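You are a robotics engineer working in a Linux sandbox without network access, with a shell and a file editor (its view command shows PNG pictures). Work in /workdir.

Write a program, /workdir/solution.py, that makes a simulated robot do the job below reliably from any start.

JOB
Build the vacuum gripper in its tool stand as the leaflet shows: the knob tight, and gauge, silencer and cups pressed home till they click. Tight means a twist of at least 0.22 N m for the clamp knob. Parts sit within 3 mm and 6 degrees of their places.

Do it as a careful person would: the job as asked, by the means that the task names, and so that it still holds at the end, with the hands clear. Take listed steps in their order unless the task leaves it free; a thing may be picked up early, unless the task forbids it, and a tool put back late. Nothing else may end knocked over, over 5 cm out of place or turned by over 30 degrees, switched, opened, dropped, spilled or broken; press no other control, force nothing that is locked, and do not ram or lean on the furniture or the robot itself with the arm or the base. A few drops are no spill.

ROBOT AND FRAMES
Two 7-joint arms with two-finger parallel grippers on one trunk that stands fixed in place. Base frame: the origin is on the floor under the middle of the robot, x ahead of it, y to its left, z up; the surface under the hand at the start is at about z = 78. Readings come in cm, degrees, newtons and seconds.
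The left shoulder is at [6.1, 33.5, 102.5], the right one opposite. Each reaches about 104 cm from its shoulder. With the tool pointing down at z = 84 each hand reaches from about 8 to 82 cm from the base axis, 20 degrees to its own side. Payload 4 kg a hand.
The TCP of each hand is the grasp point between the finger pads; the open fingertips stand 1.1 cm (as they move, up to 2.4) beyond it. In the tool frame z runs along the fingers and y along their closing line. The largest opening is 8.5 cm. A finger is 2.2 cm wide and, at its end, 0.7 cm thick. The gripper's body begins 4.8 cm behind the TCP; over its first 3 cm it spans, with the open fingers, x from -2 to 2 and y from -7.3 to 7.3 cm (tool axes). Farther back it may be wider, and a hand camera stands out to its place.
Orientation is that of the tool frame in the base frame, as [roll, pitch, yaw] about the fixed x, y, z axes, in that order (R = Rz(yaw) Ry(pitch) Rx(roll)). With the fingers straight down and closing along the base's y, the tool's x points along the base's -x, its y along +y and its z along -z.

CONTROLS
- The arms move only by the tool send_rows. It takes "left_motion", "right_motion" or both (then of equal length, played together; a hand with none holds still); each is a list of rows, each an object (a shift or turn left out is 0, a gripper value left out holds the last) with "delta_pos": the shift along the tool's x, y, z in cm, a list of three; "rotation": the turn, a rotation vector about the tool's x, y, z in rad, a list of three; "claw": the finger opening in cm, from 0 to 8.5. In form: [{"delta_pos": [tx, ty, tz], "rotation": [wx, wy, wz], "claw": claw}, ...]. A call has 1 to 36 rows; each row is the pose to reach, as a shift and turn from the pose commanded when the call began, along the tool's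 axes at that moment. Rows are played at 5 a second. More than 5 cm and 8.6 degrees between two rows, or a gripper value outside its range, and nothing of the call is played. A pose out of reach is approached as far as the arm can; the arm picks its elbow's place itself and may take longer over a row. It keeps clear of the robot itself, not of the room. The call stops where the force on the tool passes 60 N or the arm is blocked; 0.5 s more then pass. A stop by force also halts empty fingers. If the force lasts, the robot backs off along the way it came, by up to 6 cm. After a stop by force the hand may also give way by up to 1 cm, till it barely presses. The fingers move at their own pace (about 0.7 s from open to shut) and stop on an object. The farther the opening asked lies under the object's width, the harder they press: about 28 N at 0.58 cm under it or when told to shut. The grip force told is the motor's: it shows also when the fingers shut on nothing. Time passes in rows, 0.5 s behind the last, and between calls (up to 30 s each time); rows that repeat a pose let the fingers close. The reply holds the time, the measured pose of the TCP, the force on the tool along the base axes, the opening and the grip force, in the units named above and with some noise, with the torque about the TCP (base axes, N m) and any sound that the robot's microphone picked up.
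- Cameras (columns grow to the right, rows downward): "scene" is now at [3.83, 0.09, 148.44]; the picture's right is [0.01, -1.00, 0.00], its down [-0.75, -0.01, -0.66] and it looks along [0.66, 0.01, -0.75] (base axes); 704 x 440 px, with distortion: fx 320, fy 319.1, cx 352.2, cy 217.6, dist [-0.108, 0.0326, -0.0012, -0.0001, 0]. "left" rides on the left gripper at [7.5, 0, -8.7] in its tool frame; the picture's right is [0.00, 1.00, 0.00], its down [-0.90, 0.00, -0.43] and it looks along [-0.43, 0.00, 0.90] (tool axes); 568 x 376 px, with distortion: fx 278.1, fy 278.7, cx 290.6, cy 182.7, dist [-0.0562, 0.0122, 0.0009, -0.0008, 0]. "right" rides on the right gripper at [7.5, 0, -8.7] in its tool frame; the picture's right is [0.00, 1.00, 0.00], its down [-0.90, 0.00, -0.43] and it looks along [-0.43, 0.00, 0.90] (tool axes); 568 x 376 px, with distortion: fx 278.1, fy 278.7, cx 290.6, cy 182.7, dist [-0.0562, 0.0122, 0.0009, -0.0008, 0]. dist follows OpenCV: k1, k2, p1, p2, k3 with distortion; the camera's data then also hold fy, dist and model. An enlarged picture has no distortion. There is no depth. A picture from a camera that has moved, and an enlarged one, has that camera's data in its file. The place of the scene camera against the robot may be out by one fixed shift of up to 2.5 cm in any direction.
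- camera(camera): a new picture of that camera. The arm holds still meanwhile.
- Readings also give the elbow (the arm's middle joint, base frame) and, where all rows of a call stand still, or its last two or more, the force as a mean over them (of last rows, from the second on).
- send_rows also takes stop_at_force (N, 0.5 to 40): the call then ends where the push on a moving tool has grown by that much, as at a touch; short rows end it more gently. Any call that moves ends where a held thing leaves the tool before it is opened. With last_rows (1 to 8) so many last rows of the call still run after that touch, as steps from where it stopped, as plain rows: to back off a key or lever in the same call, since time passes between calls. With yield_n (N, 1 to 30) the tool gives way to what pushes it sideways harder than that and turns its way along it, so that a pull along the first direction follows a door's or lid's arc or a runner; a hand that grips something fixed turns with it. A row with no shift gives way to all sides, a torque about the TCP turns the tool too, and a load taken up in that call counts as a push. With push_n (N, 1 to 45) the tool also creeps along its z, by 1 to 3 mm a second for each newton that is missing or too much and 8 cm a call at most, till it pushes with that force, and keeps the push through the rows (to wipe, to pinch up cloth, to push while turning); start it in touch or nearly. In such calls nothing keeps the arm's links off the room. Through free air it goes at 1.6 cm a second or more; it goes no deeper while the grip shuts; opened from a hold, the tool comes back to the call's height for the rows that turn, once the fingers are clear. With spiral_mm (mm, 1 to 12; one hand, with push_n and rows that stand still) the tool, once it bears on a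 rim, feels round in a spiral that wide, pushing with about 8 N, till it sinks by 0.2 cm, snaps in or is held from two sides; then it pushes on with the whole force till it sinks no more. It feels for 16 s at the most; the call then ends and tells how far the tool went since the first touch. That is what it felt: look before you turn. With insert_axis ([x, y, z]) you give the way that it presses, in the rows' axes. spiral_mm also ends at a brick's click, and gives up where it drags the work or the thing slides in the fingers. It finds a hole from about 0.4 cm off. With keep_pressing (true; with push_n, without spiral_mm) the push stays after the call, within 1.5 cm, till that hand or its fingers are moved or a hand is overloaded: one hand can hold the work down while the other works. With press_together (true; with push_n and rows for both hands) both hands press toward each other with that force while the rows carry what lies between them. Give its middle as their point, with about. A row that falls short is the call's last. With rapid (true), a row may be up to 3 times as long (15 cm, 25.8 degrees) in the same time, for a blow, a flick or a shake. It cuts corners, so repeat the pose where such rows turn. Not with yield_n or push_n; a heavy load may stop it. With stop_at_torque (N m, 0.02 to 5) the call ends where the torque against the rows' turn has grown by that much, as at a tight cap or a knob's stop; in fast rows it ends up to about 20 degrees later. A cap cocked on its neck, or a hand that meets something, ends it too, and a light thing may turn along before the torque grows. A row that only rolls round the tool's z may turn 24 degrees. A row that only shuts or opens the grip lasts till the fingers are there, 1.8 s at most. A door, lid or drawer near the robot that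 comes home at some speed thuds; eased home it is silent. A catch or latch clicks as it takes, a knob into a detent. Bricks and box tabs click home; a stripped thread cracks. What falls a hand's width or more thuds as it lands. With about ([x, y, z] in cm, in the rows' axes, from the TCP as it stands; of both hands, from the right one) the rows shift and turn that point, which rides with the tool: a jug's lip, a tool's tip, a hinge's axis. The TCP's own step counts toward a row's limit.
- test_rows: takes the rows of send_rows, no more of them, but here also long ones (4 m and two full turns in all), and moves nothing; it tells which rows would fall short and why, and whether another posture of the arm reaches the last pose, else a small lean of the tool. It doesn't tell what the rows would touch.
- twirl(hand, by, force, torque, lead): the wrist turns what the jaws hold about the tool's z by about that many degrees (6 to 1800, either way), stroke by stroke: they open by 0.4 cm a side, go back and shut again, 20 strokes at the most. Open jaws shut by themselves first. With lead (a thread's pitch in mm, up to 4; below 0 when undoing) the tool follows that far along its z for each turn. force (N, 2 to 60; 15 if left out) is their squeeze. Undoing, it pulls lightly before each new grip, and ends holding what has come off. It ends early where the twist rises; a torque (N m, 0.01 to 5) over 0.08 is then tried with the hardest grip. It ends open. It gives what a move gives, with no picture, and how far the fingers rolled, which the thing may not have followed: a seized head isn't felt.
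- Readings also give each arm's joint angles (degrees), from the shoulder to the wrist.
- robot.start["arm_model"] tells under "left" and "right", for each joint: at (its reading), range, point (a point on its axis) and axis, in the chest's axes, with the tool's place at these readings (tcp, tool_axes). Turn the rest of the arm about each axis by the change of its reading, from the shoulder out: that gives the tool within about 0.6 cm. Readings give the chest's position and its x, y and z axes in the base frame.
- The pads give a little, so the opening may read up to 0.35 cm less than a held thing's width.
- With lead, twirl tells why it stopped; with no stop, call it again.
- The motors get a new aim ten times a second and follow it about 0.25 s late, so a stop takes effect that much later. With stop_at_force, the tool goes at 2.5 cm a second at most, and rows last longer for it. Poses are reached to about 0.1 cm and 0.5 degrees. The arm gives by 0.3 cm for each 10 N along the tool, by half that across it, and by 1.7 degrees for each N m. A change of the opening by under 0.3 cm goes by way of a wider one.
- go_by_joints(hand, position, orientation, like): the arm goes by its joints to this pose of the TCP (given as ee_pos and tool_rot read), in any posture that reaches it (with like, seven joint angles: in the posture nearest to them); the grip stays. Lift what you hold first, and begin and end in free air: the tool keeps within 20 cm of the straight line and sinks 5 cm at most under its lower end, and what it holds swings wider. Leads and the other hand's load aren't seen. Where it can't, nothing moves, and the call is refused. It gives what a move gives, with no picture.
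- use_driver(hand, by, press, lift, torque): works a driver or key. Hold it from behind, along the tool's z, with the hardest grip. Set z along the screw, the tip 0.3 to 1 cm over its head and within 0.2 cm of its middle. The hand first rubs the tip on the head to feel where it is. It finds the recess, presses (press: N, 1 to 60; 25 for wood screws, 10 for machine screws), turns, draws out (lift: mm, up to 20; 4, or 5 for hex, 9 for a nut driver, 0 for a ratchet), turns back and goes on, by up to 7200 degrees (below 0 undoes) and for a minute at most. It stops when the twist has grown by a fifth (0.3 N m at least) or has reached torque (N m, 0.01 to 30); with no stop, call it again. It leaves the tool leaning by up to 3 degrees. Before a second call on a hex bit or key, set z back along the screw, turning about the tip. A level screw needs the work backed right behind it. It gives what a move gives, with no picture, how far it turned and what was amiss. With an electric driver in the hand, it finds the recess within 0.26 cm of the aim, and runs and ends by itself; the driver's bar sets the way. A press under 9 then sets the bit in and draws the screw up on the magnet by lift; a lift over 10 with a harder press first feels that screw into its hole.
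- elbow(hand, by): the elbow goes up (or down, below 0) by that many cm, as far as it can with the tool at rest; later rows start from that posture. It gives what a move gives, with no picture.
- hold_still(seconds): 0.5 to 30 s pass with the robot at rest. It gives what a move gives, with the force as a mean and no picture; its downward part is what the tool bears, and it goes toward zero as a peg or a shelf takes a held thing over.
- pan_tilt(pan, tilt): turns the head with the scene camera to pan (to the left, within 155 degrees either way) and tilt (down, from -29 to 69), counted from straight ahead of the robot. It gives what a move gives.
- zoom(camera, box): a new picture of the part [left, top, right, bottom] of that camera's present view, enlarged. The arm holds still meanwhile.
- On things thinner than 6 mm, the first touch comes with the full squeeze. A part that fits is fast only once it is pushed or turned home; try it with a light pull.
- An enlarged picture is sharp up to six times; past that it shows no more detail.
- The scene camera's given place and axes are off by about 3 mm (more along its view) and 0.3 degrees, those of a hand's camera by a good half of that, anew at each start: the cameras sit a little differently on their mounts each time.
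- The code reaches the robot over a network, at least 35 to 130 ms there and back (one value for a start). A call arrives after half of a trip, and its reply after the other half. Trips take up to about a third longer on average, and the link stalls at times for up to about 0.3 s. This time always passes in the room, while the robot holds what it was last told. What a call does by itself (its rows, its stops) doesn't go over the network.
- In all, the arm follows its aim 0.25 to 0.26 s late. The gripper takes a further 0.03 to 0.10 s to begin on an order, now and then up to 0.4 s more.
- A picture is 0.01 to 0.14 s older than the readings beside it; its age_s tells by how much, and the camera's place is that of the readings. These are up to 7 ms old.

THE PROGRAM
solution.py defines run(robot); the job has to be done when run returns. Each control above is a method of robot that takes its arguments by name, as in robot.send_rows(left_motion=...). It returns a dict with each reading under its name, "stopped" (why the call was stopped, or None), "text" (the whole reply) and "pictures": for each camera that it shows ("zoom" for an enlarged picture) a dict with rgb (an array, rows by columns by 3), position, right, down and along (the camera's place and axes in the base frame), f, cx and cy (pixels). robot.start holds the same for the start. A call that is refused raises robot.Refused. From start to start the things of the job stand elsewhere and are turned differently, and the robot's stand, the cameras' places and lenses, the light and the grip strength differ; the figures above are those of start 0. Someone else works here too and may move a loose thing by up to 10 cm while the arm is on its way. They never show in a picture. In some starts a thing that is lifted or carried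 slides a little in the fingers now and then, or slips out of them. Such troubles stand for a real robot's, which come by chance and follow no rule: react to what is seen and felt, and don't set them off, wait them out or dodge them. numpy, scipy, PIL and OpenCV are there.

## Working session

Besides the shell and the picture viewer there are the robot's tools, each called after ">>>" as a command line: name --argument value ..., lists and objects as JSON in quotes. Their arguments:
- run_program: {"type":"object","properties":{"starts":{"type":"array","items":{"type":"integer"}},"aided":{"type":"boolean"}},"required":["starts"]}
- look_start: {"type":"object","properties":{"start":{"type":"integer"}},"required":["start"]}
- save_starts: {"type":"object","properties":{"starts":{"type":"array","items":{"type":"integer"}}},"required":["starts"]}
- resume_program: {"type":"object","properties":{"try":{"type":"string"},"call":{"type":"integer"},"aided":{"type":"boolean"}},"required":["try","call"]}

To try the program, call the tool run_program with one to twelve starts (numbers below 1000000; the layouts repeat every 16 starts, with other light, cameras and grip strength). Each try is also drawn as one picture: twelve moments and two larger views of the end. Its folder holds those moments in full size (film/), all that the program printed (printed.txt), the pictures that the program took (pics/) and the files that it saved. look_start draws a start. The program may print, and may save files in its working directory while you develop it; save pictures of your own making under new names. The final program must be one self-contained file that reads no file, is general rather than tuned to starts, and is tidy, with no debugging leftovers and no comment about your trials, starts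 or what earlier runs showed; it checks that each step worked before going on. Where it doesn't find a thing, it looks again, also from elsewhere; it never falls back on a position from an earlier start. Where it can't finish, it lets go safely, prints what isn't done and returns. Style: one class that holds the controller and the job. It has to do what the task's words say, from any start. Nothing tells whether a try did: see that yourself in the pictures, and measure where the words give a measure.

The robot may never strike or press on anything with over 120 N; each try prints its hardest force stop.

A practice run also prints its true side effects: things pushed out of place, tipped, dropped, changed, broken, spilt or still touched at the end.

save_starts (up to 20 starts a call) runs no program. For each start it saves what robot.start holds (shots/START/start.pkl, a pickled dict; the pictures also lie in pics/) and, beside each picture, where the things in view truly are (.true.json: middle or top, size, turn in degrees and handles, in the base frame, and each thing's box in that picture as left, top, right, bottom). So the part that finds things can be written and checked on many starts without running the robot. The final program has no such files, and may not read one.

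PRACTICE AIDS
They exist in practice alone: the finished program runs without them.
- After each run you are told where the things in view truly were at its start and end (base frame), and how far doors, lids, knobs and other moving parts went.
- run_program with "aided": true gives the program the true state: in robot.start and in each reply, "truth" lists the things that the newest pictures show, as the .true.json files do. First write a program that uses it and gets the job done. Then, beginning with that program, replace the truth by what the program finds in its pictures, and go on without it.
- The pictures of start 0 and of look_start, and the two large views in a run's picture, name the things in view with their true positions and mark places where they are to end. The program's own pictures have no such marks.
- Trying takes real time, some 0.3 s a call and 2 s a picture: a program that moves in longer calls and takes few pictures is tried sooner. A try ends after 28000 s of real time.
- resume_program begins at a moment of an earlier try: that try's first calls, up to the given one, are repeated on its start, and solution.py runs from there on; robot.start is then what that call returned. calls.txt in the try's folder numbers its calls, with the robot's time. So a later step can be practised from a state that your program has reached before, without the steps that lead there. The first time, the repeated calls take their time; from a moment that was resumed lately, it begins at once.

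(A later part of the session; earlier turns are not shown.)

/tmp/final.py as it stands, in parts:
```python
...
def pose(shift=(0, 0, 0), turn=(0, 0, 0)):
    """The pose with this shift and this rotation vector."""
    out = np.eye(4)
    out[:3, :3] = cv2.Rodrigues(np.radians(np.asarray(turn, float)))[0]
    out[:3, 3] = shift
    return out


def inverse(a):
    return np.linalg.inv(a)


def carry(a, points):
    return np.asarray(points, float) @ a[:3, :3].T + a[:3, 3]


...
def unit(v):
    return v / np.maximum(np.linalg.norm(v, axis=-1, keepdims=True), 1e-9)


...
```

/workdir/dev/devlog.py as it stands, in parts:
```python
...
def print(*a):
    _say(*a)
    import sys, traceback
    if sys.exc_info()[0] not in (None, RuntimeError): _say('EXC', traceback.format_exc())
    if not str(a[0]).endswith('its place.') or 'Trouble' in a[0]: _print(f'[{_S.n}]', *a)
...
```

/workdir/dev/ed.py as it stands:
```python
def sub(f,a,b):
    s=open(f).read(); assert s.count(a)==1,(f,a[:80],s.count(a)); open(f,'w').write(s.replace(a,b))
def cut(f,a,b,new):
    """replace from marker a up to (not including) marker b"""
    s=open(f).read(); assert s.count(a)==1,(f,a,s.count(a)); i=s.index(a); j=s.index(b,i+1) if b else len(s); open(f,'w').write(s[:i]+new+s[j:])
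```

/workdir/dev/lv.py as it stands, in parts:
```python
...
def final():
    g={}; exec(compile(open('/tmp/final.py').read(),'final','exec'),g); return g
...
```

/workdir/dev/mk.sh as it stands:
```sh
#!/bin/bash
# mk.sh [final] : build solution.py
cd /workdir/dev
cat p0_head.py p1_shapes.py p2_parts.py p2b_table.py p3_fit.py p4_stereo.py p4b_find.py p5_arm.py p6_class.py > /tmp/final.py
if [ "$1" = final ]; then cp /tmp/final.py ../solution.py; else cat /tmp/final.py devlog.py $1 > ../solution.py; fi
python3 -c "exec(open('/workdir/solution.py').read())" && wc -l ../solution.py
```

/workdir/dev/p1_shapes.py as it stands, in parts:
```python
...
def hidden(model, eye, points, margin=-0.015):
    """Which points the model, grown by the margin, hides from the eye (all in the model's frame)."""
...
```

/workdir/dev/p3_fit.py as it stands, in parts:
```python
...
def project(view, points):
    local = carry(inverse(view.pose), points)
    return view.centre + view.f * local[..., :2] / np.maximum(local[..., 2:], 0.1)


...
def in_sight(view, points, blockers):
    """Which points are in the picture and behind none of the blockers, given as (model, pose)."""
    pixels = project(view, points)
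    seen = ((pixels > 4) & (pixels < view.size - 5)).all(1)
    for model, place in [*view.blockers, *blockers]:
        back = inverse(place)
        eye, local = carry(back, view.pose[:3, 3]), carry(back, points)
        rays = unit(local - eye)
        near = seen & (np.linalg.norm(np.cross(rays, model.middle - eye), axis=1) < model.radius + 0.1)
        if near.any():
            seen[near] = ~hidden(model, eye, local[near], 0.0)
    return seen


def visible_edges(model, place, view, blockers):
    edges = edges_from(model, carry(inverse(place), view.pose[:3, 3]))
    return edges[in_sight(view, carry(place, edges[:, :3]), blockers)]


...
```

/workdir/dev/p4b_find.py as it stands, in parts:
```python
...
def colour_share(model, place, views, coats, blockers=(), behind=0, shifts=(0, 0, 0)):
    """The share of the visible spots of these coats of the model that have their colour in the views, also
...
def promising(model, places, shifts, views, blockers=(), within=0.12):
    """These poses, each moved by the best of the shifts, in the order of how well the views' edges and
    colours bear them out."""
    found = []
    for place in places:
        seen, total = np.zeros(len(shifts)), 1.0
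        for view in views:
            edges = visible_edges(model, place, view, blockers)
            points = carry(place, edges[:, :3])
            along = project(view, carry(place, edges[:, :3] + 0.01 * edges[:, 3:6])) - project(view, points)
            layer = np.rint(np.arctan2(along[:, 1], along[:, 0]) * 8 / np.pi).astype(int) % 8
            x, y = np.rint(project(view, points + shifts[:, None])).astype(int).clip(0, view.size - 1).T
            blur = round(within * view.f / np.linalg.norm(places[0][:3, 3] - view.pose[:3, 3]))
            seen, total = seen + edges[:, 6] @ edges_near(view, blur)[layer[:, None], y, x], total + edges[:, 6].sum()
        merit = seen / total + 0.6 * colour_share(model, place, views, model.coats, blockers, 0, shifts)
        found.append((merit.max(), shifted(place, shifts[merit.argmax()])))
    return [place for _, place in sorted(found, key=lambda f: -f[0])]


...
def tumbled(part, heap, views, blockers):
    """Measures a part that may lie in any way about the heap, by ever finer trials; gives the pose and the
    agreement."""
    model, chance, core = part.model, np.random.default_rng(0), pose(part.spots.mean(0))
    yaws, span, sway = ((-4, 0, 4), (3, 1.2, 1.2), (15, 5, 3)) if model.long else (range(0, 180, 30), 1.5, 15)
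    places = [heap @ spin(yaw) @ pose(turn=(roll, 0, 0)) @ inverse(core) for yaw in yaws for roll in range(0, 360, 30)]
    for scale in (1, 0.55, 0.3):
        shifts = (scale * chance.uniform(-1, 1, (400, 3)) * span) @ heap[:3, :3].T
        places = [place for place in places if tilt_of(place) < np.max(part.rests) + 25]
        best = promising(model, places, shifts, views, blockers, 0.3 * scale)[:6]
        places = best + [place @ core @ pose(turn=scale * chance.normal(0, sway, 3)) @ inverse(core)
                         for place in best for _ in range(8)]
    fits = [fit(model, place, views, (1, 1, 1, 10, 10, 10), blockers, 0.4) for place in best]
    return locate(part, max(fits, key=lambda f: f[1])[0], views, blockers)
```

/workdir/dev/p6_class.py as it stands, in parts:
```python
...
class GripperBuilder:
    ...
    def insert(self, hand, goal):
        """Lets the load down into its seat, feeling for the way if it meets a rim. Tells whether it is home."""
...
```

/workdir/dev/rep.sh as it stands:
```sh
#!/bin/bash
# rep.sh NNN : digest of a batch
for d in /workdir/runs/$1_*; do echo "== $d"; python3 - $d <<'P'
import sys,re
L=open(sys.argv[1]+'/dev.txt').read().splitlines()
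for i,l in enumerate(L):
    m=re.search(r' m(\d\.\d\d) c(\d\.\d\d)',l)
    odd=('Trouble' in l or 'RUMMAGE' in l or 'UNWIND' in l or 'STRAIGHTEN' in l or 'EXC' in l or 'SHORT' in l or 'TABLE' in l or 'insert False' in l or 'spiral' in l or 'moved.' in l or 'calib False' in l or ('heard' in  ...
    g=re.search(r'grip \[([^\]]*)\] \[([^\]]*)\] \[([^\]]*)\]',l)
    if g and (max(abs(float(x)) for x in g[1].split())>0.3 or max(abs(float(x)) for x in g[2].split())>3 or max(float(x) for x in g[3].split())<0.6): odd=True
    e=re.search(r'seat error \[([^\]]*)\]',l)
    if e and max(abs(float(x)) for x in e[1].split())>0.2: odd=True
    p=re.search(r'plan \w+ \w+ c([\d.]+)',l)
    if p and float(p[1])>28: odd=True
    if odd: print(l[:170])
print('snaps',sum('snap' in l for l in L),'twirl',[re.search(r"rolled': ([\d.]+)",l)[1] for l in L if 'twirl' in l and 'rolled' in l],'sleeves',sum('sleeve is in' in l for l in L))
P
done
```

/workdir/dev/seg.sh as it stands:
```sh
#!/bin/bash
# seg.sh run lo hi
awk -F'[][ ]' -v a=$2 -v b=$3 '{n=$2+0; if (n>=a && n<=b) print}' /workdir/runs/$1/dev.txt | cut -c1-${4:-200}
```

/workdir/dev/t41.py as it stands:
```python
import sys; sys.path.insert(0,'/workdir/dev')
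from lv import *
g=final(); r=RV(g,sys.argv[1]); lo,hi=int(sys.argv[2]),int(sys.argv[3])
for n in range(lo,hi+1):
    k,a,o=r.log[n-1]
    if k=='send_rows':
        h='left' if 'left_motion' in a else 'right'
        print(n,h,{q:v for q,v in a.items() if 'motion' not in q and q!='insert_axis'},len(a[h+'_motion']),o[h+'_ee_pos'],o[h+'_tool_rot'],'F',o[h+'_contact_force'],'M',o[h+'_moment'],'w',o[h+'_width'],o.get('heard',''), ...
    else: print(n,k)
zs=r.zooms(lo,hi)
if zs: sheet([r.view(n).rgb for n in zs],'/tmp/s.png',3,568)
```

View /tmp/s.png

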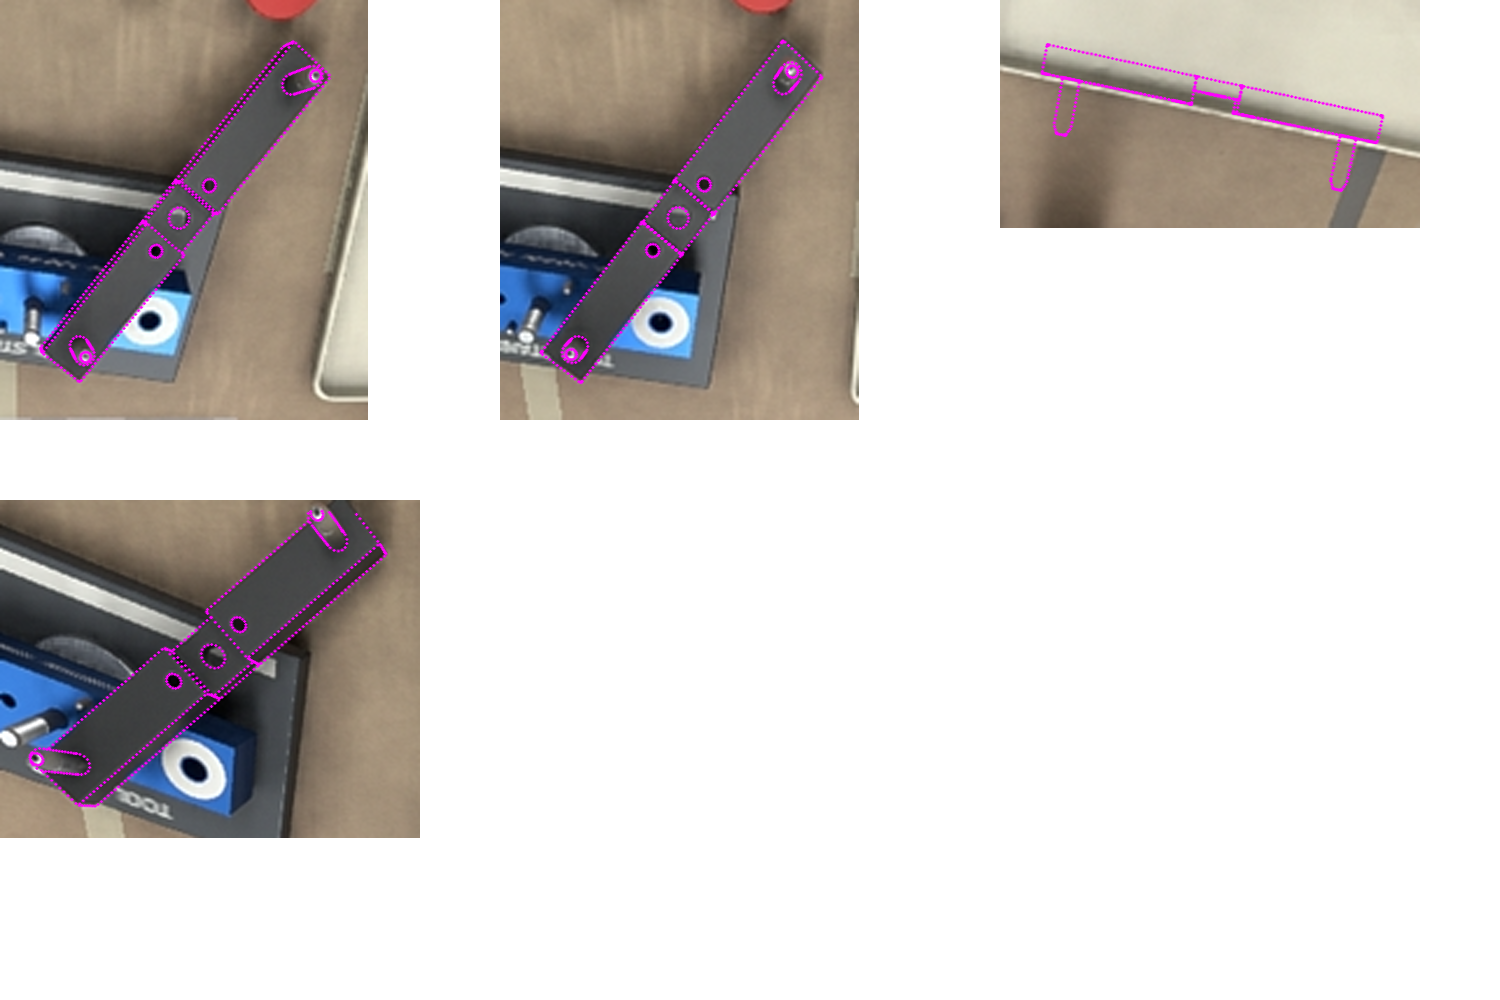

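```bash
cd /workdir/dev; python - <<'E'
from ed import *
sub('p3_fit.py','''    pixels = project(view, points)
    seen = ((pixels > 4) & (pixels < view.size - 5)).all(1)
    for model, place in [*view.blockers, *blockers]:
        back = inverse(place)
        eye, local = carry(back, view.pose[:3, 3]), carry(back, points)
        rays = unit(local - eye)
        near = seen & (np.linalg.norm(np.cross(rays, model.middle - eye), axis=1) < model.radius + 0.1)
        if near.any():
            seen[near] = ~hidden(model, eye, local[near], 0.0)
    return seen
''','''    pixels, eye = project(view, points), view.pose[:3, 3]
    seen, rays = ((pixels > 4) & (pixels < view.size - 5)).all(1), unit(points - eye)
    for model, place in [*view.blockers, *blockers]:
        toward = carry(place, model.middle) - eye
        near = seen & (toward @ toward - (rays @ toward) ** 2 < (model.radius + 0.1) ** 2)
        if near.any():
            back = inverse(place)
            seen[near] = ~hidden(model, carry(back, eye), carry(back, points[near]), 0.0)
    return seen
''')
f='p4b_find.py'
sub(f,'''    found = []
    for place in places:
        seen, total = np.zeros(len(shifts)), 1.0
        for view in views:
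            edges = visible_edges(model, place, view, blockers)
''','''    coats, found = [(colour, spots[::len(model.skin) // 200 + 1]) for colour, spots in model.coats], []
    for place in places:
        seen, total = np.zeros(len(shifts)), 1.0
        for view in views:
            edges = visible_edges(model, place, view, blockers)[::1 + 2 * model.long]
''')
sub(f,"colour_share(model, place, views, model.coats, blockers, 0, shifts)","colour_share(model, place, views, coats, blockers, 0, shifts)")
E
./mk.sh; python t55.py | cut -c1-130 | tail -24 | head -16; python - <<'E'
import sys; sys.path.insert(0,'/workdir/dev')
from lv import *
g=final(); print({k:(len(m.skin),len(m.edges),round(m.radius,1)) for k,m in g['MODELS'].items()})
E
time python t52.py 6
```

```text
1923 ../solution.py
Tue Dec 22 04:41:26 2026    /tmp/p

         1157539 function calls (1157537 primitive calls) in 17.492 seconds

   Ordered by: cumulative time
   List reduced from 182 to 14 due to restriction <14>

   ncalls  tottime  percall  cumtime  percall filename:lineno(function)
        1    0.000    0.000   17.491   17.491 {built-in method builtins.exec}
        1    0.000    0.000   17.491   17.491 <string>:1(<module>)
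        1    0.009    0.009   17.491   17.491 final:878(tumbled)
        3    1.580    0.527   15.549    5.183 final:653(promising)
      129    0.593    0.005    6.517    0.051 final:627(colour_share)
     2427    1.174    0.000    4.876    0.002 final:389(in_sight)
     6069    2.149    0.000    4.697    0.001 final:379(project)
      492    0.037    0.000    3.916    0.008 final:402(visible_edges)
{'stand': (2905, 482, np.float64(10.2)), 'flange': (784, 288, np.float64(4.2)), 'block': (1197, 560, np.float64(7.6)), 'black': (990, 678, np.float64(8.8)), 'orange': (990, 646, np.float64(8.8)), 'knob': (346, 288, np.float64(1.9)), 'gauge': (369, 280, np.float64(2.5)), 'silencer': (334, 238, np.float64(2.2)), 'sleeve': (187, 174, np.float64(1.2)), 'cup': (428, 562, np.float64(2.1))}
flange 5 / 6 m 0.81 t 12.1 159:103 a144 e4.6 m0.64/0.89
block 6 / 6 m 0.94 t 6.7 
black 6 / 6 m 0.89 t 6.8 
orange 6 / 6 m 0.84 t 6.7 
knob 6 / 6 m 0.9 t 7.7 
gauge 10 / 10 m 0.7 t 10.7 
silencer 9 / 9 m 0.81 t 6.1 
sleeve 6 / 6 m 0.71 t 6.8 
cup 7 / 7 m 0.85 t 8.7 
real	4m27.492s
user	8m36.866s
sys	0m4.916s
```

```bash
cd /workdir/dev; sed -i 's/np.max(part.rests) + 25\]/np.max(part.rests) + 15]/' p4b_find.py; ./mk.sh
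```

```text
1923 ../solution.py
```

>>> run_program --starts '[179,160,201,205]'

```text
start 179: the program ran to its end; ended at 1139 s after 471 calls; force stops 0; side effects: none; picture: runs/030_start179/film.png
truly, at the start (base frame, cm): tool stand middle [64.4, -2.7, 78.8], turned -99.0 degrees; tool flange middle [84.1, 25.9, 81.4], turned -23.0 degrees; ejector block middle [53.6, 32.7, 79.9], turned -99.0 degrees; black cross arm middle [68.3, 26.5, 80.5], turned -90.0 degrees; orange cross arm middle [61.6, 26.5, 80.5], turned -90.0 degrees; spacer sleeve middle [66.0, -31.8, 79.3], turned -30.0 degrees; spacer sleeve middle [50.8, 2.2, 78.9], turned -5.0 degrees; spacer sleeve middle [52.5, -25.3, 79.3], turned 47.0 degrees; spacer sleeve middle [55.7, -43.2, 79.3], turned -50.0 degrees; clamp knob middle [50.9, 7.5, 78.9], turned 146.0 degrees; vacuum gauge middle [71.2, -22.1, 80.4], turned -54.0 degrees; bronze silencer middle [65.4, -19.2, 80.5], turned 158.0 degrees; suction cup middle [71.1, -27.8, 79.7], turned -89.0 degrees; suction cup middle [50.5, -32.9, 79.7], turned 25.0 degrees; suction cup middle [59.6, -27.6, 79.7], turned -17.0 degrees; suction cup middle [66.2, -42.1, 79.7], turned 170.0 degrees
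truly, at the end (base frame, cm): tool stand middle [64.4, -2.7, 78.8], turned -99.0 degrees; tool flange middle [64.4, -2.8, 82.2], turned -100.0 degrees; ejector block middle [64.4, -2.7, 81.7], turned -99.0 degrees; black cross arm middle [64.4, -2.7, 84.7], turned -54.0 degrees; orange cross arm middle [64.4, -2.7, 84.7], turned -145.0 degrees; spacer sleeve middle [60.2, 3.1, 84.9], turned -120.0 degrees; spacer sleeve middle [58.5, -6.9, 84.9], turned -164.0 degrees; spacer sleeve middle [68.7, -8.6, 84.9], turned 109.0 degrees; spacer sleeve middle [70.3, 1.4, 84.9], turned 74.0 degrees; clamp knob middle [64.4, -2.8, 84.9], turned 98.0 degrees; vacuum gauge middle [65.3, 2.8, 83.6], turned -100.0 degrees; bronze silencer middle [63.5, -8.3, 83.7], turned -128.0 degrees; suction cup middle [68.6, -8.6, 87.2], turned -24.0 degrees; suction cup middle [70.3, 1.4, 87.2], turned -179.0 degrees; suction cup middle [58.5, -6.9, 87.2], turned 63.0 degrees; suction cup middle [60.2, 3.1, 87.2], turned 131.0 degrees
[279] Trouble: the spacer sleeve slipped out of the fingers.
[319] Trouble: the spacer sleeve was not gripped.
[471] The vacuum gripper is built.
real 1317 cpu 330 MB 255

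start 160: the program ran to its end; ended at 992 s after 433 calls; force stops 0; side effects: none; picture: runs/030_start160/film.png
truly, at the start (base frame, cm): tool stand middle [67.0, -2.2, 78.8], turned -86.0 degrees; tool flange middle [77.9, 8.4, 81.4], turned -88.0 degrees; ejector block middle [58.8, 31.1, 79.9], turned -90.0 degrees; black cross arm middle [55.5, 10.1, 80.1], turned -4.0 degrees; orange cross arm middle [66.6, 26.5, 80.5], turned -90.0 degrees; spacer sleeve middle [73.5, -15.1, 78.9], turned 43.0 degrees; spacer sleeve middle [64.6, -23.1, 79.3], turned -20.0 degrees; spacer sleeve middle [56.3, -33.6, 79.3], turned -44.0 degrees; spacer sleeve middle [60.3, -39.1, 79.3], turned -24.0 degrees; clamp knob middle [79.0, -9.3, 78.9], turned 74.0 degrees; vacuum gauge middle [67.9, -41.8, 80.4], turned -14.0 degrees; bronze silencer middle [52.9, -27.4, 80.1], turned -94.0 degrees; suction cup middle [51.3, -10.6, 79.3], turned 97.0 degrees; suction cup middle [64.3, -17.9, 79.7], turned -109.0 degrees; suction cup middle [70.1, -33.1, 79.7], turned 115.0 degrees; suction cup middle [52.9, -40.9, 79.5], turned -136.0 degrees
truly, at the end (base frame, cm): tool stand middle [67.0, -2.2, 78.8], turned -86.0 degrees; tool flange middle [67.0, -2.2, 82.2], turned -86.0 degrees; ejector block middle [67.0, -2.2, 81.7], turned -87.0 degrees; black cross arm middle [67.0, -2.3, 84.7], turned -41.0 degrees; orange cross arm middle [67.0, -2.3, 84.7], turned -131.0 degrees; spacer sleeve middle [71.8, 3.2, 84.9], turned -12.0 degrees; spacer sleeve middle [61.6, 2.5, 84.9], turned 30.0 degrees; spacer sleeve middle [72.4, -7.0, 84.9], turned -40.0 degrees; spacer sleeve middle [62.3, -7.7, 84.9], turned -22.0 degrees; clamp knob middle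 [67.0, -2.2, 84.9], turned 25.0 degrees; vacuum gauge middle [66.7, 3.3, 83.6], turned -85.0 degrees; bronze silencer middle [67.4, -7.8, 83.7], turned -63.0 degrees; suction cup middle [62.3, -7.7, 87.2], turned 146.0 degrees; suction cup middle [71.7, 3.2, 87.2], turned -166.0 degrees; suction cup middle [61.6, 2.4, 87.2], turned -136.0 degrees; suction cup middle [72.4, -7.0, 87.2], turned 123.0 degrees
[433] The vacuum gripper is built.
real 1133 cpu 221 MB 256

start 201: the program ran to its end; ended at 1346 s after 602 calls; force stops 0; side effects: none; picture: runs/030_start201/film.png
truly, at the start (base frame, cm): tool stand middle [69.7, 9.8, 78.8], turned 88.0 degrees; tool flange middle [80.1, 31.1, 81.7], turned 21.0 degrees; ejector block middle [58.1, 44.7, 79.9], turned 104.0 degrees; black cross arm middle [73.3, 40.1, 80.5], turned -92.0 degrees; orange cross arm middle [66.6, 40.3, 80.5], turned -92.0 degrees; spacer sleeve middle [79.8, 6.1, 78.9], turned -121.0 degrees; spacer sleeve middle [55.5, 22.3, 78.9], turned -96.0 degrees; spacer sleeve middle [70.5, -21.5, 79.3], turned 20.0 degrees; spacer sleeve middle [61.0, -7.6, 79.3], turned 78.0 degrees; clamp knob middle [81.7, -4.7, 78.9], turned -9.0 degrees; vacuum gauge middle [75.7, -24.7, 80.4], turned -94.0 degrees; bronze silencer middle [68.7, -5.3, 79.3], turned -180.0 degrees; suction cup middle [53.0, 13.7, 79.3], turned 24.0 degrees; suction cup middle [59.8, 7.2, 79.3], turned 80.0 degrees; suction cup middle [65.5, -22.5, 79.7], turned 41.0 degrees; suction cup middle [72.6, -17.2, 79.7], turned -173.0 degrees
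truly, at the end (base frame, cm): tool stand middle [69.7, 9.8, 78.8], turned 88.0 degrees; tool flange middle [69.7, 9.8, 82.2], turned 89.0 degrees; ejector block middle [69.7, 9.8, 81.7], turned 89.0 degrees; black cross arm middle [69.7, 9.7, 84.7], turned 133.0 degrees; orange cross arm middle [69.8, 9.8, 84.7], turned 43.0 degrees; spacer sleeve middle [75.0, 14.7, 84.9], turned 158.0 degrees; spacer sleeve middle [64.6, 4.9, 84.9], turned 84.0 degrees; spacer sleeve middle [74.7, 4.4, 84.9], turned -11.0 degrees; spacer sleeve middle [64.9, 15.0, 84.9], turned 122.0 degrees; clamp knob middle [69.7, 9.8, 84.9], turned 180.0 degrees; vacuum gauge middle [69.6, 4.2, 83.6], turned 89.0 degrees; bronze silencer middle [69.9, 15.4, 83.7], turned 167.0 degrees; suction cup middle [75.0, 14.7, 87.2], turned 67.0 degrees; suction cup middle [64.5, 4.8, 87.2], turned 123.0 degrees; suction cup middle [64.8, 15.0, 87.2], turned 41.0 degrees; suction cup middle [74.6, 4.5, 87.2], turned 171.0 degrees
[359] Trouble: the spacer sleeve slipped out of the fingers.
[419] Trouble: the spacer sleeve slipped out of the fingers.
[480] Trouble: the hand was stopped above the spacer sleeve.
[602] The vacuum gripper is built.
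real 1494 cpu 339 MB 336

start 205: the program ran to its end; ended at 1574 s after 585 calls; force stops 0; side effects: none; picture: runs/030_start205/film.png
truly, at the start (base frame, cm): tool stand middle [61.8, 6.0, 78.8], turned -92.0 degrees; tool flange middle [74.4, 13.0, 81.4], turned 92.0 degrees; ejector block middle [53.8, 36.1, 79.9], turned -90.0 degrees; black cross arm middle [66.4, 31.5, 80.5], turned -89.0 degrees; orange cross arm middle [61.6, 31.5, 80.5], turned -90.0 degrees; spacer sleeve middle [52.7, 6.3, 78.9], turned -14.0 degrees; spacer sleeve middle [53.4, -18.8, 79.3], turned 12.0 degrees; spacer sleeve middle [59.5, -17.9, 79.3], turned 58.0 degrees; spacer sleeve middle [61.8, -31.5, 79.3], turned -69.0 degrees; clamp knob middle [48.9, -0.3, 78.9], turned 62.0 degrees; vacuum gauge middle [47.0, -35.5, 79.2], turned -161.0 degrees; bronze silencer middle [46.6, -7.1, 80.1], turned -84.0 degrees; suction cup middle [69.4, -18.1, 79.7], turned -168.0 degrees; suction cup middle [77.7, 0.7, 79.4], turned 112.0 degrees; suction cup middle [59.6, -25.6, 79.7], turned -117.0 degrees; suction cup middle [69.1, -27.0, 79.7], turned -38.0 degrees
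truly, at the end (base frame, cm): tool stand middle [64.8, -0.3, 78.8], turned -93.0 degrees; tool flange middle [64.8, -0.3, 82.2], turned 87.0 degrees; ejector block middle [64.8, -0.3, 81.7], turned -93.0 degrees; black cross arm middle [64.8, -0.2, 84.7], turned -48.0 degrees; orange cross arm middle [64.8, -0.2, 84.7], turned -138.0 degrees; spacer sleeve middle [59.5, -5.1, 84.9], turned 27.0 degrees; spacer sleeve middle [69.6, -5.5, 84.9], turned -111.0 degrees; spacer sleeve middle [70.2, 4.6, 84.9], turned 62.0 degrees; spacer sleeve middle [60.0, 5.1, 84.9], turned 4.0 degrees; clamp knob middle [64.8, -0.3, 84.9], turned 84.0 degrees; vacuum gauge middle [65.2, 5.3, 83.6], turned -94.0 degrees; bronze silencer middle [64.5, -5.8, 83.7], turned 58.0 degrees; suction cup middle [69.6, -5.6, 87.2], turned -156.0 degrees; suction cup middle [70.2, 4.6, 87.2], turned 140.0 degrees; suction cup middle [59.5, -5.1, 87.2], turned -134.0 degrees; suction cup middle [60.0, 5.1, 87.2], turned 35.0 degrees
[585] The vacuum gripper is built.
real 2042 cpu 713 MB 353
```

```bash
cd /workdir/dev; ./rep.sh 030 | cut -c1-165
```

```text
== /workdir/runs/030_start160
[137 277s]   STRAIGHTEN own-block -1.4 F [-0.4  0.4 -0.9] [ 0.2 -0.7 -0.5] went [0.03 0.   0.  ]
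[184 343s] plan knob right c32.9 hold(0, 0, 1.2) take [78.6 -9.1 80.8] y-30 lean[ -8. -13.] -> TABLE [37.4  0.2 80.9] y-150 lean[-7. 13.] (1.2s)
[191 358s] plan knob right c30.1 hold(0, 0, 1.2) take [78.6 -9.  80.9] y-30 lean[ -8. -13.] -> TABLE [47.8  0.4 80.9] y-70 lean[-14.  -5.] (1.4s)
[284 714s]   STRAIGHTEN orange 1.3 F [-0.4  0.7  0.4] [ 0.8  0.  -0.1] went [-0.09  0.1   0.01]
[405 943s]   STRAIGHTEN black -1.0 F [ 0.3 -1.   7.8] [-0.5  0.7  4.3] went [0.05 0.05 0.01]
snaps 6 twirl ['800.0', '740.0', '630.0'] sleeves 4
== /workdir/runs/030_start179
[160 303s] plan orange left c31.3 hold(-7.2, 0, 3.0) take [61.6 19.3 82.8] y180 lean[-0.  0.] -> TABLE [33.4  6.2 82.4] y30 lean[0. 0.] (12.7s)
[165 321s] plan orange left c31.2 hold(-7.2, 0, 3.0) take [61.6 19.3 82.8] y180 lean[0. 0.] -> TABLE [36.6 -6.2 82.4] y-150 lean[0. 0.] (10.0s)
[260 677s]   grip [-0.06  0.    0.4 ] [ 0. -0. -0.] [0.21 0.77 0.76] w 1.73 44.0
[267 685s]   seat error [-0.03  0.06  0.21] y-151.8 t0.0
[279 722s] Trouble: the spacer sleeve slipped out of the fingers.
[303 796s]   STRAIGHTEN black 1.8 F [-2.  -0.7  6.8] [ 0.5 -0.5  3. ] went [0.18 0.06 0.09]
[319 839s] Trouble: the spacer sleeve was not gripped.
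snaps 6 twirl ['790.0', '720.0', '656.0'] sleeves 4
== /workdir/runs/030_start201
[183 343s] plan knob right c36.2 hold(0, 0, 1.2) take [81.2 -5.1 80.7] y-135 lean[ 14. -14.] -> TABLE [37.3 -0.5 80.8] y-55 lean[16. 11.] (1.5s)
[190 357s] plan knob right c32.6 hold(0, 0, 1.2) take [81.2 -5.1 80.8] y-135 lean[ 14. -14.] -> TABLE [41.5  0.3 80.8] y145 lean[-11. -16.] (1.2s)
[237 618s] plan gauge right c21.3 hold(0, 0, 3.3) take [ 75.6 -24.6  83.4] y144 lean[-3. -4.] -> TABLE [32.9 -0.  82.9] y-160 lean[ 2. -5.] (1.5s)
[292 721s]   locate silencer [93.38 31.52 78.35] y92.4 t58.2 moved [-0.01 -0.01  0.04] m0.43 c0.89
[292 721s]   RUMMAGE silencer heap [89.9 32.4 80.7] -> [93.38 31.52 78.35] y92.4 t58.2 match 0.43 (15s)
[299 742s]   locate silencer [90.18 20.94 80.35] y-175.7 t83.9 moved [ 0.09  0.06 -0.09] m0.55 c0.07
[299 742s]   RUMMAGE silencer heap [90.6 22.8 81.8] -> [90.18 20.94 80.35] y-175.7 t83.9 match 0.55 (16s)
[306 764s] plan silencer right c50.3 hold(0, 0, 2.9) take [68.6 -7.1 81.1] y-91 lean[41. -1.] -> TABLE [34.5 -1.2 81.8] y140 lean[32. 38.] (1.3s)
[313 789s] plan silencer right c47.3 hold(0, 0, 2.9) take [68.7 -7.1 81.2] y-90 lean[42.  0.] -> TABLE [38.5 -1.2 81.7] y142 lean[31. 39.] (1.6s)
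[321 806s]   grip [ 0.1  -0.    0.31] [ 0.  -0.  -0.2] [0.3  0.82 0.84] w 1.72 37.3
[347 855s]   seat error [ 0.03 -0.08  0.23] y-163.5 t0.0
[359 884s] Trouble: the spacer sleeve slipped out of the fingers.
[402 988s]   STRAIGHTEN black 0.9 F [ 0.1 -0.5  0.7] [-1.  -1.3 -0.5] went [0.09 0.1  0.02]
[419 1017s] Trouble: the spacer sleeve slipped out of the fingers.
[449 1082s] plan sleeve left c81.4 hold(0, 0, 1.0) take [83.5  1.  80.8] y135 lean[-19. -18.] -> TABLE [48.3  0.6 80.8] y60 lean[-22.  13.] (2.3s)
[456 1098s] plan sleeve left c78.0 hold(0, 0, 1.0) take [83.4  0.5 81.2] y131 lean[ -3. -22.] -> TABLE [48.2 -0.5 81.2] y-123 lean[21.  5.] (2.2s)
[464 1116s]   grip [-1.22  0.    1.51] [ -0.  -16.9  -0.3] [0.38 0.5  0.51 0.51 0.6  0.68 0.61] w 1.72 37.1
[464 1116s] plan sleeve left c74.4 hold(0, 0, 1.0) take [83.4  0.5 81.2] y131 lean[ -3. -22.] -> TABLE [32.6 -1.1 82.9] y-166 lean[ 23. -26.] (0.5s)
[476 1141s]   locate sleeve [32.69 -0.67 78.26] y23.5 t71.6 moved [ 0.48 -0.3   0.46] m0.62 c0.69
[480 1153s] Trouble: the hand was stopped above the spacer sleeve.
[488 1165s] plan sleeve left c28.6 hold(0, 0, 1.0) take [35.1  0.2 80.6] y-166 lean[-11.  44.] -> seat [74.5 16.5 86.7] y104 lean[-44. -11.] (2.8s)
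[524 1236s]   grip [ 0.02  0.   -0.08] [-12.4   0.   -0.4] [0.75 0.9  0.93 0.87 0.91 0.93 0.86] w 3.12 36.4
[569 1300s]   grip [-0.01  0.02 -0.01] [-6.8  0.  -0.6] [0.77 0.73 0.81 0.59 0.76 0.82 0.67] w 3.16 36.7
[595 1336s]   STRAIGHTEN black -0.9 F [-0.7  0.1  6.6] [ 0.2 -0.2  4.5] went [0.01 0.05 0.01]
snaps 6 twirl ['800.0', '780.0', '605.0'] sleeves 4
== /workdir/runs/030_start205
[48 82s] calib False [61.73  6.04 78.03] y-91.9 t0.0 [(array([ 7.46,  0.15, -8.84]), array([-0.04,  0.03, -0.08])), (array([ 7.5,  0. , -8.7]), array([-0., -0.,  0.]
[186 364s]   STRAIGHTEN own-block 1.0 F [ 0.7 -0.2 -2.2] [ 0.3 -0.5 -0.7] went [ 0.03 -0.03 -0.01]
[278 712s]   locate gauge [87.81 15.19 80.15] y-7.4 t116.0 moved [-0.02  0.03  0.04] m0.45 c0.65
[278 712s]   RUMMAGE gauge heap [83.7 17.1 78.8] -> [87.81 15.19 80.15] y-7.4 t116.0 match 0.45 (39s)
[285 747s]   locate gauge [87.74 14.91 78.55] y90.4 t79.5 moved [ 1.24 -2.38  0.91] m0.36 c0.73
[285 747s]   RUMMAGE gauge heap [85.8 18.1 82. ] -> [87.74 14.91 78.55] y90.4 t79.5 match 0.36 (34s)
[292 783s]   locate gauge [59.39 41.82 77.62] y-55.4 t56.9 moved [-0.48 -0.22  0.39] m0.22 c0.71
[292 783s]   RUMMAGE gauge heap [60.  46.1 78.9] -> [59.39 41.82 77.62] y-55.4 t56.9 match 0.22 (40s)
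[306 850s]   locate gauge [89.83 -2.33 82.6 ] y79.2 t45.5 moved [-0.12 -0.26 -0.03] m0.26 c0.84
[306 850s]   RUMMAGE gauge heap [86.3 -3.  83.4] -> [89.83 -2.33 82.6 ] y79.2 t45.5 match 0.26 (30s)
[313 886s]   locate gauge [88.88  1.22 83.69] y-143.9 t58.8 moved [-0.03 -0.01  0.03] m0.27 c0.91
[313 886s]   RUMMAGE gauge heap [87.4  1.1 85.3] -> [88.88  1.22 83.69] y-143.9 t58.8 match 0.27 (32s)
[320 921s]   locate gauge [86.82 12.67 80.83] y64.2 t118.1 moved [-0.14 -0.22  0.35] m0.43 c0.47
[320 921s]   RUMMAGE gauge heap [83.7 11.5 79.1] -> [86.82 12.67 80.83] y64.2 t118.1 match 0.43 (40s)
[334 991s]   RUMMAGE gauge heap [60.4  1.8 80.1] -> [63.41  0.82 78.25] y-92.2 t107.2 match 0.68 (39s)
[341 1026s]   locate gauge [63.59 -4.16 79.57] y-83.3 t106.8 moved [ 0.14  0.33 -0.86] m0.52 c0.43
[341 1026s]   RUMMAGE gauge heap [60.  -4.6 80.1] -> [63.59 -4.16 79.57] y-83.3 t106.8 match 0.52 (42s)
[348 1061s]   locate gauge [63.04  7.85 78.76] y-161.3 t46.6 moved [-1.52  1.15  0.41] m0.53 c0.01
[348 1061s]   RUMMAGE gauge heap [63.4  4.2 83.1] -> [63.04  7.85 78.76] y-161.3 t46.6 match 0.53 (37s)
[357 1103s] plan gauge right c83.7 hold(0, 0, 3.3) take [ 46.3 -35.5  81.2] y176 lean[ 1. 18.] -> TABLE [31.6  0.5 81.2] y161 lean[-2. -5.] (2.3s)
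[362 1141s] plan gauge right c48.9 hold(0, 0, 3.3) take [ 45.7 -35.8  81.4] y171 lean[ 12. -12.] -> TABLE [32.  -3.1 82.2] y-41 lean[-36. -42.] (1.4s)
[417 1267s]   seat error [-0.    0.08  0.25] y-85.2 t0.0
[433 1314s]   STRAIGHTEN orange 1.6 F [0.3 0.7 0.3] [-0.3 -0.1  2.5] went [-0.21  0.09 -0.01]
snaps 6 twirl ['800.0', '770.0', '614.0'] sleeves 4
```

```bash
cd /workdir/dev; ./seg.sh 030_start179 270 335 190 | grep -v host; echo; ./seg.sh 030_start201 410 500 190 | grep -v host; python t41.py 030_start201 450 486 | grep -v "zoom\|test_rows" | cut -c1-170
```

```text
[272 705s]   locate sleeve [ 66.01 -31.82  78.4 ] y0.0 t0.0 moved [0.05 0.03 0.03] m0.98 c0.56
[272 705s] plan sleeve right c2.6 hold(0, 0, 1.0) take [ 66.  -31.8  81.2] y150 lean[ 0. -0.] -> seat [60.2  2.9 86.8] y-99 lean[0. 0.] (5.7s)
[279 720s] send_rows {} -> stopped in row 7 (right hand): the held thing left the tool; the commanded pose is now the {}
[279 722s] Trouble: the spacer sleeve slipped out of the fingers.
[287 733s] recovered cup [ 60. -28.] t0 1.75; sleeve [ 56. -43.] t0 1.71; sleeve [ 52. -25.] t0 1.65; cup [ 50. -33.] t0 1.61; sleeve [51.  2.] t0 1.60; sleeve [ 66. -32.] t0 1.49; cup [ 71.
[287 733s] plan sleeve right c2.7 hold(0, 0, 1.0) take [ 65.8 -32.3  81.2] y-60 lean[-0. -0.] -> seat [60.2  2.9 86.8] y-99 lean[0. 0.] (22.8s)
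[292 769s]   locate sleeve [ 65.83 -32.23  78.36] y0.0 t0.0 moved [0.02 0.07 0.04] m0.99 c0.64
[292 769s] plan sleeve right c2.6 hold(0, 0, 1.0) take [ 65.8 -32.2  81.2] y-60 lean[0. 0.] -> seat [60.2  2.9 86.8] y-159 lean[0. 0.] (6.6s)
[300 789s]   grip [-0.03 -0.   -0.01] [0. 0. 0.] [0.87] w 1.71 43.7
[302 794s]   insert True err [-0.06  0.14 -0.15] F [-2.  -0.7  6.8] calls 2
[303 796s]   STRAIGHTEN black 1.8 F [-2.  -0.7  6.8] [ 0.5 -0.5  3. ] went [0.18 0.06 0.09]
[308 800s]   locate sleeve [60.24  3.17 83.99] y-99.3 t0.0 moved [0.01 0.03 0.01] m0.88 c0.65
[308 800s]   seat error [-0.03  0.07  0.01] y-45.0 t0.0
[308 800s] The spacer sleeve is in its place.
[308 800s] plan sleeve right c2.6 hold(0, 0, 1.0) take [ 52.4 -25.3  81.2] y180 lean[0. 0.] -> seat [58.6 -7.1 86.8] y171 lean[0. 0.] (18.6s)
[313 825s]   locate sleeve [ 52.53 -25.29  78.48] y-0.1 t0.2 moved [0.09 0.06 0.14] m0.95 c0.62
[313 825s] plan sleeve right c2.6 hold(0, 0, 1.0) take [ 52.5 -25.3  81.3] y180 lean[ 0. -0.] -> seat [58.6 -7.1 86.8] y171 lean[0. 0.] (3.9s)
[319 839s] Trouble: the spacer sleeve was not gripped.
[327 850s] recovered cup [ 60. -28.] t0 1.75; sleeve [ 56. -43.] t0 1.71; cup [ 50. -33.] t0 1.61; sleeve [51.  2.] t0 1.60; cup [ 71. -28.] t0 1.49; cup [ 66. -42.] t0 1.43; sleeve [ 58. -3
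[327 850s] plan sleeve right c2.8 hold(0, 0, 1.0) take [50.8  2.3 80.9] y-30 lean[ 0. -0.] -> seat [58.6 -7.1 86.8] y156 lean[0. 0.] (16.6s)
[332 885s]   locate sleeve [50.77  2.25 78.03] y-0.0 t0.0 moved [ 0.01 -0.02 -0.03] m0.98 c0.82
[332 885s] plan sleeve right c2.6 hold(0, 0, 1.0) take [50.8  2.2 80.9] y-30 lean[-0.  0.] -> seat [58.6 -7.1 86.8] y171 lean[0. 0.] (4.7s)

[412 1004s]   locate sleeve [79.76  6.14 77.98] y0.0 t0.0 moved [ 0.07 -0.02  0.02] m0.91 c0.85
[412 1004s] plan sleeve left c10.0 hold(0, 0, 1.0) take [79.3  6.  80.8] y-165 lean[  4. -14.] -> seat [74.9 15.2 86.8] y104 lean[-15.  -4.] (1.7s)
[419 1015s] send_rows {} -> stopped in row 7 (left hand): the held thing left the tool; the commanded pose is now the  {}
[419 1017s] Trouble: the spacer sleeve slipped out of the fingers.
[427 1028s] recovered cup [60.  7.] t0 1.78; sleeve [ 70. -22.] t0 1.73; cup [53. 14.] t0 1.71; cup [ 65. -23.] t0 1.69; cup [ 73. -17.] t0 1.66; sleeve [84.  1.] t89 1.51
[427 1028s] plan sleeve right c14.2 hold(0, 0, 1.0) take [ 70.2 -21.9  81.2] y-120 lean[13. -7.] -> seat [74.2  4.2 86.8] y-152 lean[  7. -13.] (5.5s)
[434 1055s]   locate sleeve [ 70.5  -21.48  78.45] y0.1 t0.0 moved [0.1  0.05 0.13] m0.88 c0.39
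[434 1055s] plan sleeve right c10.4 hold(0, 0, 1.0) take [ 70.3 -21.9  81.3] y-120 lean[13. -7.] -> seat [74.2  4.2 86.8] y-152 lean[  7. -13.] (4.8s)
[442 1072s]   grip [0. 0. 0.] [ 0. -0.  0.] [0.89] w 1.72 36.9
[444 1077s]   insert True err [ 0.23 -0.04 -0.04] F [-0.1 -1.3  5. ] calls 2
[449 1082s]   locate sleeve [74.69  4.44 83.95] y-32.3 t0.0 moved [ 0.09 -0.04 -0.  ] m0.78 c0.79
[449 1082s]   seat error [-0.05 -0.02 -0.  ] y-165.1 t0.0
[449 1082s] The spacer sleeve is in its place.
[449 1082s] plan sleeve left c81.4 hold(0, 0, 1.0) take [83.5  1.  80.8] y135 lean[-19. -18.] -> TABLE [48.3  0.6 80.8] y60 lean[-22.  13.] (2.3s)
[456 1098s]   locate sleeve [83.42  1.11 78.81] y-16.6 t88.0 moved [ 0.11 -0.05 -0.01] m0.94 c0.91
[456 1098s] plan sleeve left c78.0 hold(0, 0, 1.0) take [83.4  0.5 81.2] y131 lean[ -3. -22.] -> TABLE [48.2 -0.5 81.2] y-123 lean[21.  5.] (2.2s)
[464 1116s]   grip [-1.22  0.    1.51] [ -0.  -16.9  -0.3] [0.38 0.5  0.51 0.51 0.6  0.68 0.61] w 1.72 37.1
[464 1116s] plan sleeve left c74.4 hold(0, 0, 1.0) take [83.4  0.5 81.2] y131 lean[ -3. -22.] -> TABLE [32.6 -1.1 82.9] y-166 lean[ 23. -26.] (0.5s)
[465 1116s] elbow {'hand': 'left', 'by': 25} ->  {}
[468 1126s]   grip [ 0.16 -0.01 -0.25] [ 0.  -0.  -0.8] [0.61 0.75 0.75] w 1.72 37.2
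[471 1133s] plan sleeve left c28.0 hold(0, 0, 1.0) take [34.8  0.5 79.6] y-162 lean[-14.  42.] -> seat [74.6 16.5 86.7] y102 lean[-44.  -9.] (2.7s)
[476 1141s]   locate sleeve [32.69 -0.67 78.26] y23.5 t71.6 moved [ 0.48 -0.3   0.46] m0.62 c0.69
[476 1141s] plan sleeve left c20.0 hold(0, 0, 1.0) take [34.9  0.2 80.2] y-158 lean[-13.  34.] -> seat [74.7 15.9 86.8] y103 lean[-34.  -8.] (3.1s)
[480 1153s] Trouble: the hand was stopped above the spacer sleeve.
[488 1165s] recovered cup [60.  7.] t0 1.78; cup [53. 14.] t0 1.71; cup [ 65. -23.] t0 1.69; cup [ 73. -17.] t0 1.66; sleeve [33. -0.] t90 1.64
[488 1165s] plan sleeve left c28.6 hold(0, 0, 1.0) take [35.1  0.2 80.6] y-166 lean[-11.  44.] -> seat [74.5 16.5 86.7] y104 lean[-44. -11.] (2.8s)
[489 1165s] elbow {'hand': 'left', 'by': 25} ->  {}
[495 1189s]   locate sleeve [32.55 -0.48 78.86] y-168.4 t90.4 moved [ 0.07 -0.04  0.02] m0.90 c0.87
[495 1189s] plan sleeve left c28.0 hold(0, 0, 1.0) take [35.2  0.2 80.7] y-166 lean[-11.  44.] -> seat [74.5 16.5 86.7] y104 lean[-44. -11.] (2.3s)
451 right {} 23 [38.22, -47.03, 100.72] [-179.7, 0.0, -27.7] F [0.4, 0.3, 0.5] M [0.01, -0.04, 0.01] w 2.72  
453 left {} 24 [81.25, 3.14, 87.06] [179.9, -26.1, -45.6] F [0.5, 0.2, -0.6] M [-0.01, -0.01, 0.02] w 2.75  
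455 left {} 3 [84.52, 7.04, 87.94] [179.9, -26.1, -45.6] F [0.3, 0.1, 0.3] M [0.0, 0.01, 0.0] w 2.75  
458 left {} 8 [80.72, 0.65, 87.62] [-164.5, -16.3, -51.0] F [0.5, -1.0, 0.1] M [-0.03, 0.02, 0.0] w 2.75  
459 left {'stop_at_force': 5} 13 [83.46, 0.49, 81.27] [-164.5, -16.3, -51.0] F [-0.4, 0.1, -0.1] M [0.0, -0.02, -0.02] w 2.75  
460 left {} 1 [83.45, 0.48, 81.29] [-164.5, -16.3, -51.0] F [-0.1, -0.3, -0.4] M [0.02, -0.01, -0.03] w 1.72  
461 left {'stop_at_force': 12} 5 [83.42, 0.49, 82.8] [-164.6, -16.3, -51.0] F [-0.9, -0.3, -0.3] M [0.0, 0.02, 0.01] w 1.72  
463 left {} 24 [48.26, -0.36, 84.26] [-164.7, -14.3, 55.0] F [0.2, -0.5, -0.5] M [-0.01, 0.0, 0.02] w 1.72  
465 elbow
467 left {} 14 [32.58, -1.13, 85.84] [-161.8, -30.3, 8.9] F [0.9, -0.2, -0.8] M [-0.01, -0.01, -0.04] w 1.72  
469 left {'stop_at_force': 4} 16 [32.58, -1.16, 81.56] [-161.6, -30.4, 7.9] F [-0.4, 0.2, 0.5] M [0.01, -0.04, -0.02] w 1.72  
470 left {} 1 [32.59, -1.17, 81.6] [-161.0, -30.3, 7.6] F [-0.6, 0.4, 0.1] M [0.01, -0.01, -0.02] w 2.7  
471 left {} 8 [29.56, -3.78, 87.38] [-161.1, -30.3, 7.6] F [-0.6, 0.3, 0.1] M [-0.01, -0.01, 0.01] w 2.7  
473 left {} 16 [39.21, 2.01, 84.55] [-180.0, 44.8, 18.4] F [-0.2, -1.0, 0.3] M [0.02, 0.01, -0.02] w 2.7  
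475 left {} 3 [41.66, -2.54, 85.15] [-180.0, 44.8, 18.5] F [-0.9, 0.3, 0.0] M [-0.03, -0.01, -0.01] w 2.7  
478 left {} 7 [38.77, 1.83, 85.76] [-179.9, 36.7, 21.7] F [0.8, -0.8, 0.2] M [-0.01, -0.02, 0.02] w 2.7  
479 left {'stop_at_force': 5} 13 [35.11, 0.29, 80.56] [-179.9, 36.7, 21.6] F [-0.4, -0.2, 1.2] M [-0.03, 0.03, -0.02] w 2.7  stopped in row 13 (left hand): the force on t
480 left {} 5 [38.74, 1.79, 85.95] [180.0, 36.5, 21.7] F [0.7, -0.8, 0.3] M [0.01, 0.03, -0.01] w 2.7  
482 left {} 31 [30.49, 3.84, 110.84] [-176.5, -0.8, -135.4] F [-0.1, 0.1, 0.1] M [0.0, 0.01, -0.01] w 8.49  
483 left {} 9 [27.97, 4.38, 110.97] [-180.0, 12.0, -179.8] F [0.3, -0.4, 0.5] M [0.0, -0.01, 0.0] w 8.49  
485 left {} 4 [28.07, -5.88, 110.86] [179.9, 12.0, -179.8] F [-0.2, -0.2, 1.1] M [-0.01, 0.01, 0.02] w 8.49  
```

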